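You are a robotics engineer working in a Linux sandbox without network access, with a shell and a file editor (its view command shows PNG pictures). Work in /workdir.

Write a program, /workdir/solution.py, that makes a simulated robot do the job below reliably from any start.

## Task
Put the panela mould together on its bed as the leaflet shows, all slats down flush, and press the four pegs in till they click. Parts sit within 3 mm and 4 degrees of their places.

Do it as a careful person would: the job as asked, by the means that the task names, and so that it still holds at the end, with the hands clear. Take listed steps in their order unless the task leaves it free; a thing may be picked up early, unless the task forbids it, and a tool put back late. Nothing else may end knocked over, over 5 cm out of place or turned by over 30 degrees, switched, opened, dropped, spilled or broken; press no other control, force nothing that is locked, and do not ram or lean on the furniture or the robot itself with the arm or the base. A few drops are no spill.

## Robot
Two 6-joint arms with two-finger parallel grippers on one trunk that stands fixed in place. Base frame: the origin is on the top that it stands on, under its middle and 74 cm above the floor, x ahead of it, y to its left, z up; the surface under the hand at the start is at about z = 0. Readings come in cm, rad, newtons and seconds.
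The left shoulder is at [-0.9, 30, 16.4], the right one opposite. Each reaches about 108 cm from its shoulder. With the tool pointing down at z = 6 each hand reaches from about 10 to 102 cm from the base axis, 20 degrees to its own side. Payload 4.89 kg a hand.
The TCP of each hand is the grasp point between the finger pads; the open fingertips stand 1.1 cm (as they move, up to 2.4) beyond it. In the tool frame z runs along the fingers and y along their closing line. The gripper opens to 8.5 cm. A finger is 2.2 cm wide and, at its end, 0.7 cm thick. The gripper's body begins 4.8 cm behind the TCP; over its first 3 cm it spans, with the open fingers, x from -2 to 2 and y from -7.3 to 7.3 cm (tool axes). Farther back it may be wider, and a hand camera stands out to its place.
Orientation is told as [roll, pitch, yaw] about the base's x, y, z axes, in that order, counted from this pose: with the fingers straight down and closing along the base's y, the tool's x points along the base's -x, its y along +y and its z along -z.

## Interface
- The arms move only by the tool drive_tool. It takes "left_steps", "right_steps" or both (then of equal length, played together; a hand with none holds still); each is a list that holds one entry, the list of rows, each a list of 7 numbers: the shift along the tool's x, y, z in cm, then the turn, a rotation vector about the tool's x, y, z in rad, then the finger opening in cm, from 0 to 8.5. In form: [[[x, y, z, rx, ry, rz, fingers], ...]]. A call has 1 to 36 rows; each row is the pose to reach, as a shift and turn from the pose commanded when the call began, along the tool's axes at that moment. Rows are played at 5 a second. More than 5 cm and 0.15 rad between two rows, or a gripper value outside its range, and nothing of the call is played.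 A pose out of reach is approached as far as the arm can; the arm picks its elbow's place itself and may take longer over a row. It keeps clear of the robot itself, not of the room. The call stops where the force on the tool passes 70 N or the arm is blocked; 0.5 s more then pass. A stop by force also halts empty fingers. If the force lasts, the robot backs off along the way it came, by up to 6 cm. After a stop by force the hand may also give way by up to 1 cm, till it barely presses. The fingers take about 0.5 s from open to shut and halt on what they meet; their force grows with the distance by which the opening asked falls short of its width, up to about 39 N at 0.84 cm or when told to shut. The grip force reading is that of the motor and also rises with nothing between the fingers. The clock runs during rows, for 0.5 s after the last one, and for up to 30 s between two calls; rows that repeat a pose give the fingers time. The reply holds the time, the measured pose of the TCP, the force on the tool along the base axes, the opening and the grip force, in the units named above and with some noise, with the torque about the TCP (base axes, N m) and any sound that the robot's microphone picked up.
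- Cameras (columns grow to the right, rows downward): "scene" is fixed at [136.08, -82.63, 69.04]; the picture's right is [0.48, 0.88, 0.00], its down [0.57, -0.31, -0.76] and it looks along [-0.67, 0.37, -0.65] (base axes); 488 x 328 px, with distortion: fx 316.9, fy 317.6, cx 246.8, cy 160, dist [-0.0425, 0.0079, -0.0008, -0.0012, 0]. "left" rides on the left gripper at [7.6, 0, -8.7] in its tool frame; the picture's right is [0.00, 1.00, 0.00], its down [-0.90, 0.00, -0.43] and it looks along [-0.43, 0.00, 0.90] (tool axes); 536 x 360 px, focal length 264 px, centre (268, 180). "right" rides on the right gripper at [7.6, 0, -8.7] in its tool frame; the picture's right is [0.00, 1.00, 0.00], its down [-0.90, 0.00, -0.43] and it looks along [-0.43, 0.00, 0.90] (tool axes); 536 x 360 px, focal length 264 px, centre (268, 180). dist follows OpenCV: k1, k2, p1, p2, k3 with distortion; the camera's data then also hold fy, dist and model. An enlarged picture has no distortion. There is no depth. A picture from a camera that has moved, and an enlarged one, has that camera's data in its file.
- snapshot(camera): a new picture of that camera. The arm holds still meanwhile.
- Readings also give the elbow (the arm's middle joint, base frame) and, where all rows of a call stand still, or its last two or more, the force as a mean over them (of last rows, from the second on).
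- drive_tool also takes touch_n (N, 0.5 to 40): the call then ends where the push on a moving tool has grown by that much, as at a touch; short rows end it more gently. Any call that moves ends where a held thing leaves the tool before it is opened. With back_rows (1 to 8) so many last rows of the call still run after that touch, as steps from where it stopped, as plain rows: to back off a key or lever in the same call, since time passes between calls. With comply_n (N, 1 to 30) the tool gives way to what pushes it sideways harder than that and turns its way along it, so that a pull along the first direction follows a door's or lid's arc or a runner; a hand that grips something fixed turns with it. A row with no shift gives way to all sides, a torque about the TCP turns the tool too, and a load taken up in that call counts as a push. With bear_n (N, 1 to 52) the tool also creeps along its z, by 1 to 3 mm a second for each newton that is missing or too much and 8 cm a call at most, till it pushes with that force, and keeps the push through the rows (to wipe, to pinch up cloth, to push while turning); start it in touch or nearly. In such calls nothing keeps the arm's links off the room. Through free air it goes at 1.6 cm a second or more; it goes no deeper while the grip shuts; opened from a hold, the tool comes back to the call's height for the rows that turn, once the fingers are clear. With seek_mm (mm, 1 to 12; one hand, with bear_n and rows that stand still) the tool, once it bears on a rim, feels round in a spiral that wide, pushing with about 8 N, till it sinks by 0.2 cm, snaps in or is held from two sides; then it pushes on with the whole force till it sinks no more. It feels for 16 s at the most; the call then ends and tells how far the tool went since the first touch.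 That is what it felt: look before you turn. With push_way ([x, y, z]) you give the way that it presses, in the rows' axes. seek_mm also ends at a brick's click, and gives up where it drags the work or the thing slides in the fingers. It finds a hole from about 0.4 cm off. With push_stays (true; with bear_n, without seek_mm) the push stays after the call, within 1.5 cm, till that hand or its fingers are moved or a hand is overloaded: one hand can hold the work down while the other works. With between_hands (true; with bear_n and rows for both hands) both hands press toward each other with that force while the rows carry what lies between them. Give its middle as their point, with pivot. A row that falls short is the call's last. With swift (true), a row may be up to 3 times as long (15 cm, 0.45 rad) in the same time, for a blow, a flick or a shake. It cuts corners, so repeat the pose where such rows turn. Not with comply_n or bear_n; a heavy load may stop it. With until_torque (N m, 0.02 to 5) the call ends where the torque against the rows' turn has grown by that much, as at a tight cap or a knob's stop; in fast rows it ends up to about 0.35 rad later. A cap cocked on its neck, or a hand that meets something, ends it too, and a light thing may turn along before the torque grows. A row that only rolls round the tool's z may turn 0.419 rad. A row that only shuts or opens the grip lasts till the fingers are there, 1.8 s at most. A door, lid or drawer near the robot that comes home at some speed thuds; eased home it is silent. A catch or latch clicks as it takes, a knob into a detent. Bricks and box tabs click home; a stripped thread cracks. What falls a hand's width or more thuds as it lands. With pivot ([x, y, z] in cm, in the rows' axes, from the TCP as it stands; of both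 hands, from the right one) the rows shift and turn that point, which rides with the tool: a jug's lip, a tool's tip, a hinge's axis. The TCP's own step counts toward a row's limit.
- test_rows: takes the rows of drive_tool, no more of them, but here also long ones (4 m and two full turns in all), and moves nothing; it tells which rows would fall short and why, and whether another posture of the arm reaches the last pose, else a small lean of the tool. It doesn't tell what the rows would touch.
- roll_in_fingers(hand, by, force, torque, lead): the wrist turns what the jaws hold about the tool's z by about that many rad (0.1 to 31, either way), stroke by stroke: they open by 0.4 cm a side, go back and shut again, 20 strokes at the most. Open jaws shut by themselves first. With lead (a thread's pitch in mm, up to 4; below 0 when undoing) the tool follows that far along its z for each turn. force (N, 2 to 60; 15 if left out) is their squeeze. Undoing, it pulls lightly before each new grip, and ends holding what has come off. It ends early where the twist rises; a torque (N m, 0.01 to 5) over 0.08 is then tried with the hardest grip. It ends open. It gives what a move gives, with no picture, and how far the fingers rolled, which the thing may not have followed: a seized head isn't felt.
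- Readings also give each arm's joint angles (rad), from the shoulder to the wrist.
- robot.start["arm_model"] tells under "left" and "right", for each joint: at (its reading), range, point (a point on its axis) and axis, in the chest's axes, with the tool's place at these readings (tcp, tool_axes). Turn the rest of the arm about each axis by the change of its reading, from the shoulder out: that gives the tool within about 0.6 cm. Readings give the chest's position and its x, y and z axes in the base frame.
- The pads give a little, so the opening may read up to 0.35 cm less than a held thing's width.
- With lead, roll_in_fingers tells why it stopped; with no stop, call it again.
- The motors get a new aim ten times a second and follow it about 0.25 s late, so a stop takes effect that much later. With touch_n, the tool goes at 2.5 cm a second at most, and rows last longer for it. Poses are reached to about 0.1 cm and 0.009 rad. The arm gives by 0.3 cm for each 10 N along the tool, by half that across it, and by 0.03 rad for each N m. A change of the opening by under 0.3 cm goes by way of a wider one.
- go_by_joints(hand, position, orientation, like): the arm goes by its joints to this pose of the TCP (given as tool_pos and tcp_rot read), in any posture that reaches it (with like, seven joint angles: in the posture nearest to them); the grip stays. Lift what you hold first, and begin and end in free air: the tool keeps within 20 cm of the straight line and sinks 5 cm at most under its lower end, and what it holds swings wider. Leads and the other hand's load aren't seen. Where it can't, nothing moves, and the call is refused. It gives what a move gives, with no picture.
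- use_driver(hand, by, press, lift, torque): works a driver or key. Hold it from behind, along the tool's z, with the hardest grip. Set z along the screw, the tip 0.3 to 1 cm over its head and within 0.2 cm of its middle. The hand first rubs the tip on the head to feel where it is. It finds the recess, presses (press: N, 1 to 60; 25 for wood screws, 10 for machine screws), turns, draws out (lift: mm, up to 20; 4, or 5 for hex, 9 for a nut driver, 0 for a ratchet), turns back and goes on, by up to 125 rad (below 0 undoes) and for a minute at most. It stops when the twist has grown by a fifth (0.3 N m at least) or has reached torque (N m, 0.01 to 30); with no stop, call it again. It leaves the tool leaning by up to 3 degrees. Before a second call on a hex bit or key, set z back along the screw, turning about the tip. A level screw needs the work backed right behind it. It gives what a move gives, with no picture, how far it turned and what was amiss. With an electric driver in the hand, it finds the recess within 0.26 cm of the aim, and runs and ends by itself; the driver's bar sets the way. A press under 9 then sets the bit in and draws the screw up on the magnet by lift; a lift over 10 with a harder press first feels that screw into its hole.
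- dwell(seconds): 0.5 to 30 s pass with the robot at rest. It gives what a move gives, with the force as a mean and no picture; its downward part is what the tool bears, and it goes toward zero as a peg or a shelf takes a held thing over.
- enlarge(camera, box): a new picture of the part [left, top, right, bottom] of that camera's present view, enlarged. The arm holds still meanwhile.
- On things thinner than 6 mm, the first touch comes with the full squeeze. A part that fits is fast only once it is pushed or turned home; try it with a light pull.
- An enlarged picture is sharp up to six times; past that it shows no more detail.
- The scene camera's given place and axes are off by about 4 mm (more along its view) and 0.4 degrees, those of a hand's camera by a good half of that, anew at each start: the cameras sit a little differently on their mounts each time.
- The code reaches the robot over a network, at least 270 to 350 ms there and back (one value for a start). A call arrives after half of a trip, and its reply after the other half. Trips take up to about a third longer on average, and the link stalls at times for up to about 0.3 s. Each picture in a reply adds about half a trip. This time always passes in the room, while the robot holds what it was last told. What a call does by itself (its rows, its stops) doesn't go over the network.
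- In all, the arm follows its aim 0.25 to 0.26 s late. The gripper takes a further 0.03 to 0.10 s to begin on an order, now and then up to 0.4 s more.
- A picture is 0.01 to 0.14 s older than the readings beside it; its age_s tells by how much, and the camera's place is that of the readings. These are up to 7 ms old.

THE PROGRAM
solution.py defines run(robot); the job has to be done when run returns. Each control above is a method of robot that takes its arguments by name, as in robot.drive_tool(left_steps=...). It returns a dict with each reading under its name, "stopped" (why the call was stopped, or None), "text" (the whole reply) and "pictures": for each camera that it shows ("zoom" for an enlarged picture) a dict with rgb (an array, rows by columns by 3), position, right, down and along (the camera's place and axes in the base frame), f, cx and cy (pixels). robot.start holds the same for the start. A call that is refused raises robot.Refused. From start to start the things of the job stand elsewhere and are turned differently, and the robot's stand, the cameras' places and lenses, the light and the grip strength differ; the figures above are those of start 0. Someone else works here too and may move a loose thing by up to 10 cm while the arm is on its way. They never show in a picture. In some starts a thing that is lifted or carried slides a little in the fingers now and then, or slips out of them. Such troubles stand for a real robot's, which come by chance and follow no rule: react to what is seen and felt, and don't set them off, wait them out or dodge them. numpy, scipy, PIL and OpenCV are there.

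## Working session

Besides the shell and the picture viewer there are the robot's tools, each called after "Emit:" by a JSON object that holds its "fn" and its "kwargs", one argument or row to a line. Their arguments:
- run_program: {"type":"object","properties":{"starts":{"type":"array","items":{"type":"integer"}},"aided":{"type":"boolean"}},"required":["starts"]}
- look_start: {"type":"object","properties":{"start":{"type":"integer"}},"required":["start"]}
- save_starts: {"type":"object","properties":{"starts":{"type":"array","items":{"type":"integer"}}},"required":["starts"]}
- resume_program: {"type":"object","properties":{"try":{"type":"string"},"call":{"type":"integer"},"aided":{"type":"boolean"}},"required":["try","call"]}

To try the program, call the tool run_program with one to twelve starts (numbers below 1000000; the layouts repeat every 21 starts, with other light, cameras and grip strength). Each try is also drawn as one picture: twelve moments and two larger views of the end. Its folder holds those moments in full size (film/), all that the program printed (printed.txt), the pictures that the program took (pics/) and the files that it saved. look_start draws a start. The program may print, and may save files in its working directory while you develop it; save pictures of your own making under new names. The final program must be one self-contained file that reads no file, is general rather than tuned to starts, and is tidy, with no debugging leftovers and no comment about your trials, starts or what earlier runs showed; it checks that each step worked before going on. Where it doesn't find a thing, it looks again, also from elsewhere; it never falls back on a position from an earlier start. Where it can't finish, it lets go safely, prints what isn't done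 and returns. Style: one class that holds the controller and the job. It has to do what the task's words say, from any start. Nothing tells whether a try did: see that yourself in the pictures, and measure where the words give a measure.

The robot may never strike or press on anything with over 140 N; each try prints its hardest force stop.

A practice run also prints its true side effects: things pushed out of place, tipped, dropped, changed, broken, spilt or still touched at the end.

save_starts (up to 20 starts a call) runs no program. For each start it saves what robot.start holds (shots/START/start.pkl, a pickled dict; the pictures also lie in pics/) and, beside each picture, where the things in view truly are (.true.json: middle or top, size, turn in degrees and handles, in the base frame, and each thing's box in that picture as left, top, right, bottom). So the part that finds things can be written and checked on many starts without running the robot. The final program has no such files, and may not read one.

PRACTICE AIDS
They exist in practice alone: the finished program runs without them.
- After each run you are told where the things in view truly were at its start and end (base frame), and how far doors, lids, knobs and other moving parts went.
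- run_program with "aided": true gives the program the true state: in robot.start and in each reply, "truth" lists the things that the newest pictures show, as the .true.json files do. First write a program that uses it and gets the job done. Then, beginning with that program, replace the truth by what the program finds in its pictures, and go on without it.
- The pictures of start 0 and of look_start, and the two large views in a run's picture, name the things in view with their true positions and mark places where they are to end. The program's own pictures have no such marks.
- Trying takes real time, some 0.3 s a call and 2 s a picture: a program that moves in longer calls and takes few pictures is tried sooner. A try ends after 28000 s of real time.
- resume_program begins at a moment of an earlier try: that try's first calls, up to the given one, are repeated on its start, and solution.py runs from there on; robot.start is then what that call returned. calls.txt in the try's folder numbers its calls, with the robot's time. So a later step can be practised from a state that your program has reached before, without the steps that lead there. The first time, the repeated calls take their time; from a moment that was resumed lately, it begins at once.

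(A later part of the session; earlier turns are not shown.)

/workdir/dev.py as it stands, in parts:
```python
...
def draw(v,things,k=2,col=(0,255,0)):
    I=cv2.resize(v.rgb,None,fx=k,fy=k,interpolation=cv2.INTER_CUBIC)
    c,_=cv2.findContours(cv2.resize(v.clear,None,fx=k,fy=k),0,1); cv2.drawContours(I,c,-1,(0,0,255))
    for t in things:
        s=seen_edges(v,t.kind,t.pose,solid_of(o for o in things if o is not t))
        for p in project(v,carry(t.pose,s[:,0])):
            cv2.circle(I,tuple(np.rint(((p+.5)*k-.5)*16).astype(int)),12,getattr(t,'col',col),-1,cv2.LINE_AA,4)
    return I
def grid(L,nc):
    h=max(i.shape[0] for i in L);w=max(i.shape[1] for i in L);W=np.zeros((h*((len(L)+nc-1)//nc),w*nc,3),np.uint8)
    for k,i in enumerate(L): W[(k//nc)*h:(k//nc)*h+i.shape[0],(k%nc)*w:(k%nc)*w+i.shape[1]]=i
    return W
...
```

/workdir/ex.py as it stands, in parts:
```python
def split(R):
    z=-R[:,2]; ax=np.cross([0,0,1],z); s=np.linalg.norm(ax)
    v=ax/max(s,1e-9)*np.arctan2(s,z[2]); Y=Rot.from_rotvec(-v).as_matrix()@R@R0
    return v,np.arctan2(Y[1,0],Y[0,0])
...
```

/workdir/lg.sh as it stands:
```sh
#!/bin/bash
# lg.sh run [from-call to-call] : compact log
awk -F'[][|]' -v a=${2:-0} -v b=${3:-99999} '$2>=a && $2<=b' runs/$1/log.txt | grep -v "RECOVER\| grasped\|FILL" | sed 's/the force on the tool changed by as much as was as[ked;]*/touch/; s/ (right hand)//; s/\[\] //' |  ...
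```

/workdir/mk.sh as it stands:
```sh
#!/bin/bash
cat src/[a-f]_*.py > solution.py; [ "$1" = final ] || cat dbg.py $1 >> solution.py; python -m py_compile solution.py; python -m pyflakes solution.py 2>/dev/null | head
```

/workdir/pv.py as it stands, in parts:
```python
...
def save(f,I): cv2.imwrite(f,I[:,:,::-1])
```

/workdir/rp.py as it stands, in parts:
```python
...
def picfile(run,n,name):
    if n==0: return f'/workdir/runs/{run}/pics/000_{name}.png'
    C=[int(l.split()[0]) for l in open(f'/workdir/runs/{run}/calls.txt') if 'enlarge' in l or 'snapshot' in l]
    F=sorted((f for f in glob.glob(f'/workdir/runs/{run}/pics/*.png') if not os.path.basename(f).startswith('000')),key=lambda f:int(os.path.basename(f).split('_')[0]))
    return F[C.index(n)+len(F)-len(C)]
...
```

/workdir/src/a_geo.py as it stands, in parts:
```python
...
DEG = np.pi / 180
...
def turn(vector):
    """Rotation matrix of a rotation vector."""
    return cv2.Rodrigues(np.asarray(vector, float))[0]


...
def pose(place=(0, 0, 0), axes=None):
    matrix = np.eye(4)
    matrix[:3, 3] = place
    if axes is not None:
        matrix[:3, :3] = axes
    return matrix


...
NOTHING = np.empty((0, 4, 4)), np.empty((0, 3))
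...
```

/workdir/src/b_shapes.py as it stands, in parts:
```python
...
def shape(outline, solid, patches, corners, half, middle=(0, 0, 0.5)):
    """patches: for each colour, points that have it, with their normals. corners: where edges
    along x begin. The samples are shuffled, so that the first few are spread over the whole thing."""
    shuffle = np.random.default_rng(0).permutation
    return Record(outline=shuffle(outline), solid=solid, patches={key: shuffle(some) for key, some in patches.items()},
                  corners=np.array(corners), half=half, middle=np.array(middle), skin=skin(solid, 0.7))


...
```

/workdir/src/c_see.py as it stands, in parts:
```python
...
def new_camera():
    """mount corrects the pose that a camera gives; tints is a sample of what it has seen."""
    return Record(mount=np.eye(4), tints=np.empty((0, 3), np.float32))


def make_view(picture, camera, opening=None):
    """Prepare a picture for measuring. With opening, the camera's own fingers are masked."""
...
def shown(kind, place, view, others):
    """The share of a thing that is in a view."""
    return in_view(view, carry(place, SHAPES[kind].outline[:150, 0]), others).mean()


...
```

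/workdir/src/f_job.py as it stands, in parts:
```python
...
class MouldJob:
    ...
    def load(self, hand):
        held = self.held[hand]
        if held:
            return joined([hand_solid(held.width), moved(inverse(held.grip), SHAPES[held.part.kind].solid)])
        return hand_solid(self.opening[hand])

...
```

```bash
cd /workdir; ./lg.sh 018_start30 0 9999 170 | head -50; grep -c . runs/018_start30/calls.txt; sed -n '420,428p' runs/018_start30/calls.txt
```

```text
[10|919|7]  take_in #1 4  peg(72.62 -52.90 1.09|h-93.3 t83.1)0.73 [0, 0, 0, 1]
[10|919|24]   DRAG (72.62 -52.90 1.09|h-93.3 t83.1) (np.float64(18.586048752322665), '(71.39 -55.54 4.00|h139.0 t180.0)', array([4.59, 5.28, 0.  ]))
[28|979|27]  take_in #2 4  peg(76.53 -48.64 1.07|h-95.0 t83.6)0.71 [0, 0, 0, 1]
[31|985|29]  grasp right (78.88 -47.19 2.22|h-41.5 t173.6) w7.1 o7.8 cost13.8 grip (-0.80 -1.44 -2.50|h180.0 t90.0)
[35|993|30] SET_DOWN
[39|1009|31]    stop stopped in row 4: the force on the tool changed by as muc (40.22 -13.03 5.49|h59.9 t173.2) [0.3, 0.3, 0.1] 6.99
[39|1009|31]  let_go right (42.05 -15.14 4.34|h-120.1 t83.1)
[49|1029|43]  take_in #3 4  peg(42.58 -14.33 2.15|h130.5 t109.0)0.46 [0, 0, 0, 1]
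[52|1045|44]  grasp right (43.58 -14.86 3.63|h152.0 t131.0) w2.0 o3.2 cost3.6 grip (-1.77 0.00 0.59|h180.0 t120.0)
[63|1058|47]   in hand #4 ['l', 'r', 's'] score 0.63 slid [ 0.   -0.04 -0.11] [ 0.55 -0.29 -0.24]
[66|1069|47]  let_go right (61.61 -24.70 10.20|h-30.0 t0.3)
[71|1072|47]  look_into #5 peg False lrs score 0.64 misfit 2.51 [-0.12  0.07  2.5 ] [-0.49 -0.99  9.91]
[71|1072|47]  PRESS (61.55 -24.64 10.21|h135.0 t0.0)
[76|1084|48]    stop stopped in row 5: the force on the tool changed by as muc (61.57 -24.72 13.57|h180.0 t179.6) [-0.8, 0.3, 0.0] 0.0
[77|1086|48]      ['heard: snap'] (61.63 -24.68 10.44|h-180.0 t179.7) [-2.1, 1.4, 7.7] 0.0
[81|1088|48]  look_into #6 peg False lrs score 0.74 misfit 0.77 [-0.06  0.01 -0.76] [-0.18  0.58  2.72]
[86|1098|49]    stop stopped in row 5: the force on the tool changed by as muc (61.65 -24.73 10.43|h180.0 t179.6) [-0.7, 0.1, -0.4] 0.0
[91|1102|49]  look_into #7 peg False lrs score 0.16 misfit 2.63 [-0.06 -0.24  2.57] [ 5.47  1.77 -0.01]
[91|1102|49]   !! press_home the peg did not go home 
[92|1105|49] CHECK_MOULD
[102|1124|55]  look_into #8 long True rrrls score 0.67 misfit 0.05 [-0.02 -0.03 -0.03] [ 0.44 -0.01 -0.01]
[102|1124|58]  look_into #9 long True rrrls score 0.72 misfit 0.04 [-0.01 -0.01 -0.02] [ 0.29 -0.01  0.07]
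[102|1124|61]  look_into #10 long False rrrls score 0.08 misfit 3.67 [-0.    0.05  3.67] [ 2.77 -0.   -0.15]
[102|1124|63]  look_into #11 cros False rrrls score 0.01 misfit 0.21 [ 0.07  0.05 -0.16] [ 2.   -0.18  0.2 ]
[102|1124|65]  look_into #12 cros False rrrls score 0.01 misfit 0.20 [ 0.   -0.03 -0.15] [-0.66 -0.2   0.3 ]
[102|1124|67]  look_into #13 end  False rrrls score 0.01 misfit 0.33 [-0.15  0.08 -0.19] [ 1.12 -0.18 -0.47]
[102|1124|69]  look_into #14 end  False rrrls score 0.06 misfit 3.62 [-0.03 -0.2   3.6 ] [-1.18  0.11 -0.31]
[102|1124|70]  look_into #15 peg False rrrls score 0.04 misfit 0.22 [-0.08 -0.02  0.21] [ 0.34 -0.18  0.52]
[102|1124|70]  look_into #16 peg False rrrls score 0.06 misfit 0.37 [0.1  0.24 0.07] [ 0.35 -1.17  0.42]
[102|1124|71]  look_into #17 peg False rrrls score 0.05 misfit 0.36 [ 0.06  0.19 -0.26] [-2.63  1.03  0.66]
[102|1124|71]  look_into #18 peg False rrrls score 0.17 misfit 0.50 [-0.08  0.05  0.48] [-1.07 -1.07 -1.19]
[102|1124|71] LOOK_FOR_LOST
[110|1162|173]  take_in #19 4 anyhow cros(42.15 -8.04 1.59|h-116.0 t90.8)0.70 cros(61.82 -17.62 1.34|h-51.1 t89.8)0.65 end (47.16 -23.17 2.79|h-130.3 t0.1)0.75 peg(82.46 
[110|1162|173] SEARCH
[137|1266|179]   !! MOVED #20 leaflet (49.80 -52.00 0.00|h135.1 t0.0) (47.85 -59.21 0.00|h120.3 t0.0)
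[137|1266|190]  take_in #21 10   [0, 2, 1, 1]
[137|1266|319]  take_in #22 10 anyhow long(35.98 -13.41 2.26|h-110.6 t113.7)0.61 [1, 2, 1, 1]
[147|1322|333]  take_in #23 4  long(35.98 -13.41 2.22|h-110.6 t113.9)0.74 cros(42.15 -8.04 1.59|h-116.0 t90.3)0.75 end (47.20 -23.18 2.82|h-130.2 t0.4)0.77 end (26.14 -9.
[151|1340|335]  grasp right (35.37 -13.18 4.24|h-110.6 t163.1) w3.6 o4.8 cost9.7 grip (0.00 -2.12 0.00|h180.0 t90.0)
[155|1349|335] REGRIP
[159|1352|337]   in hand #24 ['l', 'r', 's'] score 0.56 slid [-0.01  0.06 -0.05] [0.14 0.3  0.04]
[163|1359|339]   in hand #25 ['l', 'r', 's'] score 0.54 slid [ 0.02  0.02 -0.05] [0.2  0.2  0.12]
[163|1359|339]  grasp left (51.40 -5.50 16.15|h135.0 t89.8) w1.2 o4.2 cost13.6 grip (13.40 0.00 0.00|h180.0 t90.0)
[166|1369|339]  let_go right (41.90 -14.97 16.19|h45.0 t90.1)
[172|1376|341]   in hand #26 ['l', 'r', 's'] score 0.64 slid [-0.09  0.16 -0.03] [-0.41 -0.07 -0.1 ]
[176|1381|344]   in hand #27 ['l', 'r', 's'] score 0.68 slid [-0.01 -0.01  0.02] [ 0.07 -0.04 -0.2 ]
[177|1386|344]  grasp right (42.00 -15.14 17.74|h-135.3 t179.5) w1.2 o3.7 cost0.1 grip (0.00 0.00 1.80|h180.0 t180.0)
[180|1391|344]  let_go left (41.91 -15.08 15.94|h44.4 t0.5)
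[191|1405|347]   in hand #28 ['l', 'r', 's'] score 0.74 slid [0.1  0.02 0.12] [ 0.39 -0.22  0.37]
[194|1416|347]    stop stopped in row 3: the force on the tool changed by as muc (67.30 -34.46 7.33|h135.3 t179.3) [-0.6, -0.1, 0.6] 1.22
934
420 886.2 s enlarge
421 891.5 s drive_tool
422 896.4 s drive_tool
423 896.7 s enlarge
424 897.2 s enlarge
425 898.7 s dwell
426 903.5 s drive_tool
427 906.4 s drive_tool
428 906.7 s enlarge
```

View /workdir/runs/018_start30/film.png

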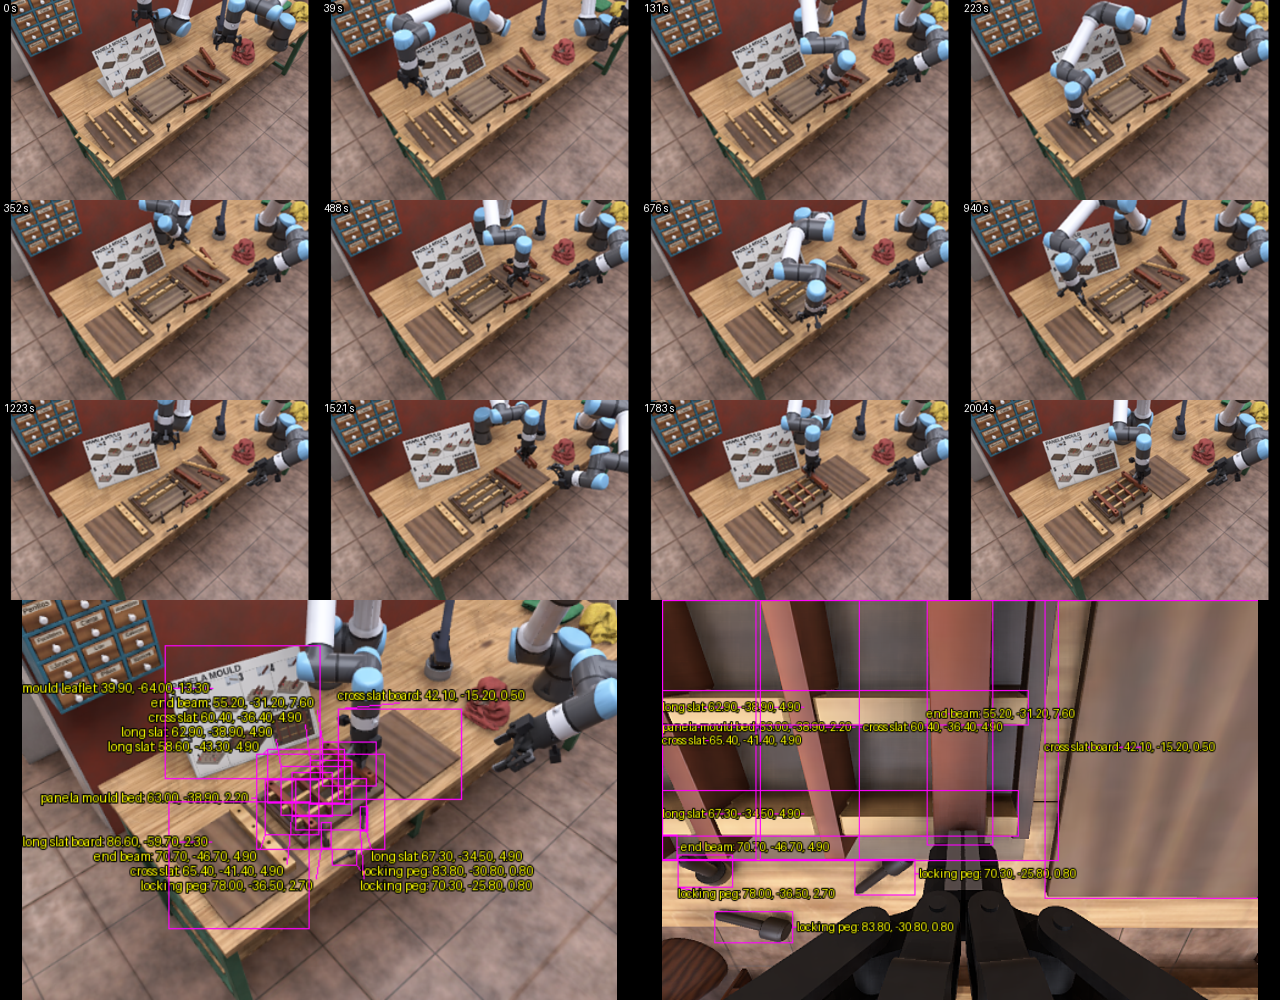

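```bash
cd /workdir && cat > q14.py <<'EOF'
from rp import *
run='018_start30'
C=[l.split() for l in open(f'runs/{run}/calls.txt') if 'enlarge' in l or 'snapshot' in l]
F=sorted((f for f in glob.glob(f'runs/{run}/pics/*.png') if not os.path.basename(f).startswith('000')),key=lambda f:int(os.path.basename(f).split('_')[0]))
print(len(C),len(F),os.path.basename(F[0]))
leaf=pose((49.8,-52,0),turn(135.1*DEG*Z)); L=[]
for c,f in zip(C[-len(F):],F):
    if not 890<float(c[1])<1270: continue
    v=make_view(load(f),new_camera()); s=shown('leaflet',leaf,v,NOTHING)
    if s>.08:
        I=draw(v,[Record(kind='leaflet',pose=leaf)],1); cv2.putText(I,c[0]+' '+c[1],(5,25),0,.8,(255,0,0),2); L.append(cv2.resize(I,(400,268)))
print(len(L)); save('v/a.png',grid(L[:16],4))
EOF
python q14.py; ls runs/018_start30/film
```

```text
407 216 468_zoom.png
24
00_0s.png
01_39s.png
02_131s.png
03_223s.png
04_352s.png
05_488s.png
06_676s.png
07_940s.png
08_1223s.png
09_1521s.png
10_1783s.png
11_2004s.png
```

View /workdir/v/a.png

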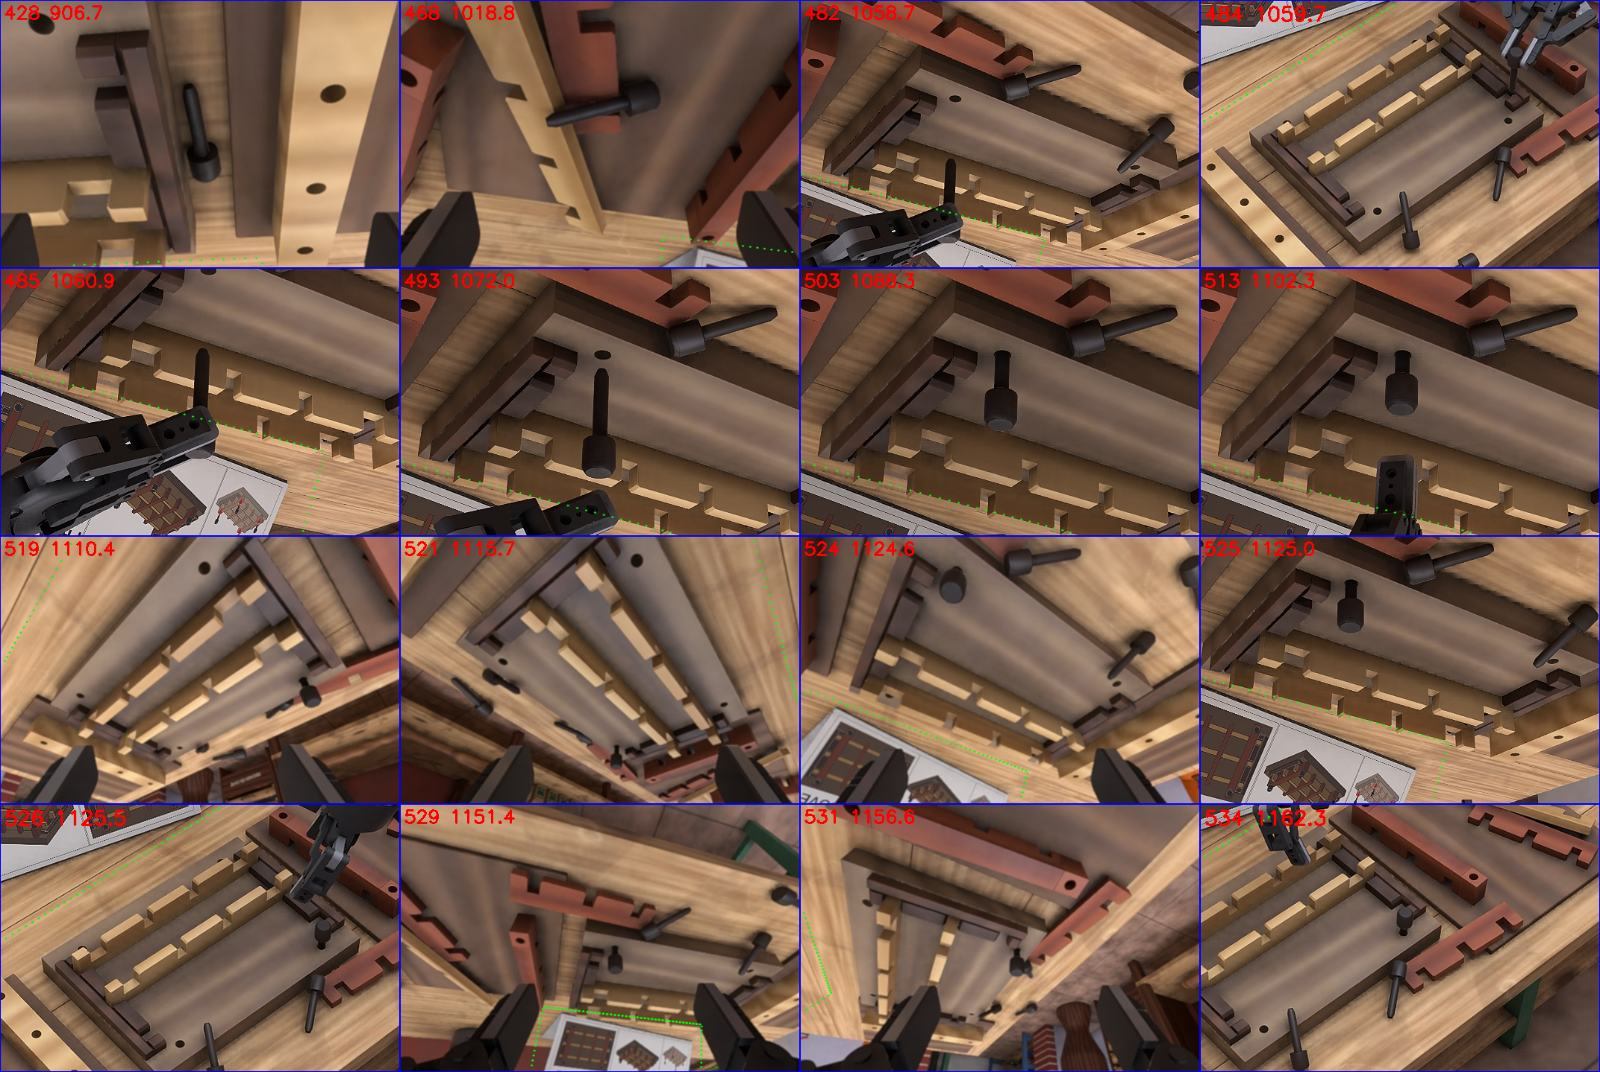

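```bash
cd /workdir && python - <<'EOF'
from rp import *
L=[]
for f in ('05_488s','06_676s','07_940s','08_1223s'):
    I=cv2.imread(f'runs/018_start30/film/{f}.png')[...,::-1]; h,w=I.shape[:2]
    L.append(cv2.resize(I[:int(h*.6),int(w*.2):int(w*.7)],None,fx=800/w*1.2,fy=800/w*1.2,interpolation=cv2.INTER_CUBIC))
save('v/a.png',grid(L,4))
EOF
sed -n '432,466p' runs/018_start30/calls.txt | tr '\n' ';'
```

```text
432 919.3 s drive_tool;433 919.6 s enlarge;434 920.1 s enlarge;435 939.8 s drive_tool;436 941.6 s drive_tool;437 944.9 s drive_tool;438 948.1 s drive_tool;439 949.9 s drive_tool;440 951.5 s drive_tool;441 955.3 s drive_tool;442 956.5 s drive_tool;443 958.1 s drive_tool;444 960.0 s drive_tool;445 965.5 s drive_tool;446 965.8 s enlarge;447 970.3 s drive_tool;448 974.3 s drive_tool;449 974.6 s enlarge;450 978.7 s drive_tool;451 979.0 s enlarge;452 979.5 s enlarge;453 984.7 s drive_tool;454 985.0 s enlarge;455 985.5 s enlarge;456 987.5 s drive_tool;457 989.6 s drive_tool;458 991.5 s drive_tool;459 993.1 s drive_tool;460 998.7 s drive_tool;461 1002.9 s drive_tool;462 1007.2 s drive_tool;463 1009.4 s drive_tool;464 1010.8 s drive_tool;465 1012.4 s drive_tool;466 1014.6 s drive_tool;
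```

View /workdir/v/a.png

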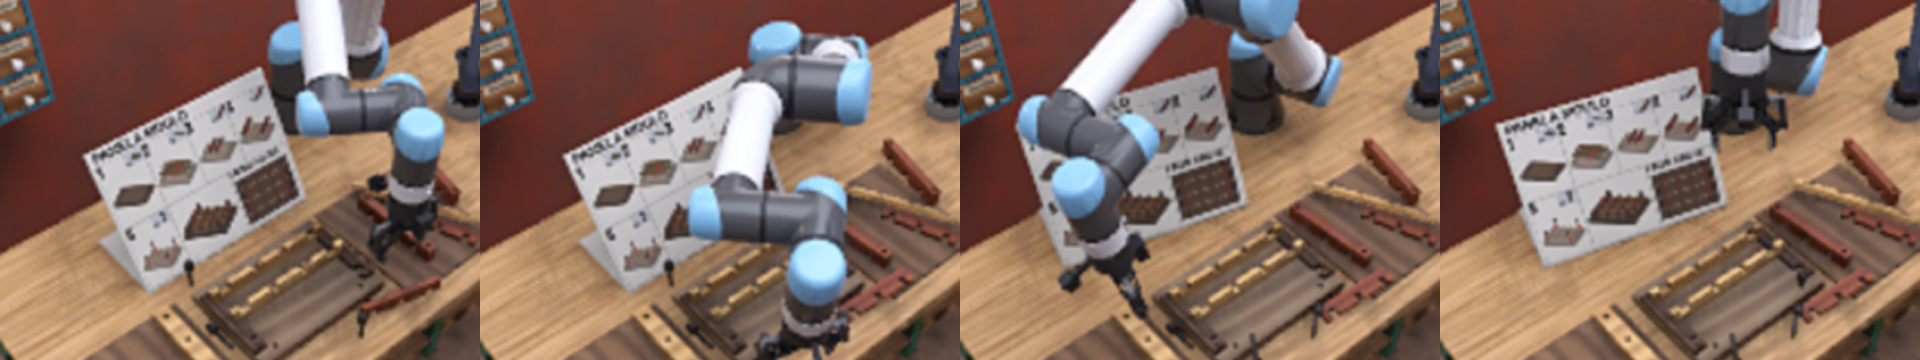

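```bash
cd /workdir && ./mk.sh && wc -l solution.py src/*.py && ls
```

```text
  2035 solution.py
   145 src/a_geo.py
   214 src/b_shapes.py
   482 src/c_see.py
    72 src/d_arm.py
   414 src/e_plan.py
   639 src/f_job.py
  4001 total
__pycache__
base.py
chan.pkl
col.pkl
data
dbg.py
dev.py
dims.py
ex.py
exp1.py
gt.pkl
gt.py
kin.py
lg.sh
lt.py
mk.sh
mkr.py
mkx.sh
mont.py
o1.txt
o2.txt
pics
plan.py
pv.py
q1.py
q10.py
q11.py
q12.py
q13.py
q14.py
q2.py
q3.py
q4.py
q5.py
q6.py
q7.py
q8.py
q9.py
resume_.py
rp.py
runs
shots
sm.sh
solution.py
src
src_bak1
start0
t1.py
t10.py
t11.py
t12.py
t13.py
t2.py
t3.py
t4.py
t5.py
t6.py
t7.py
t8.py
t9.py
v
x1.py
xp.py
```

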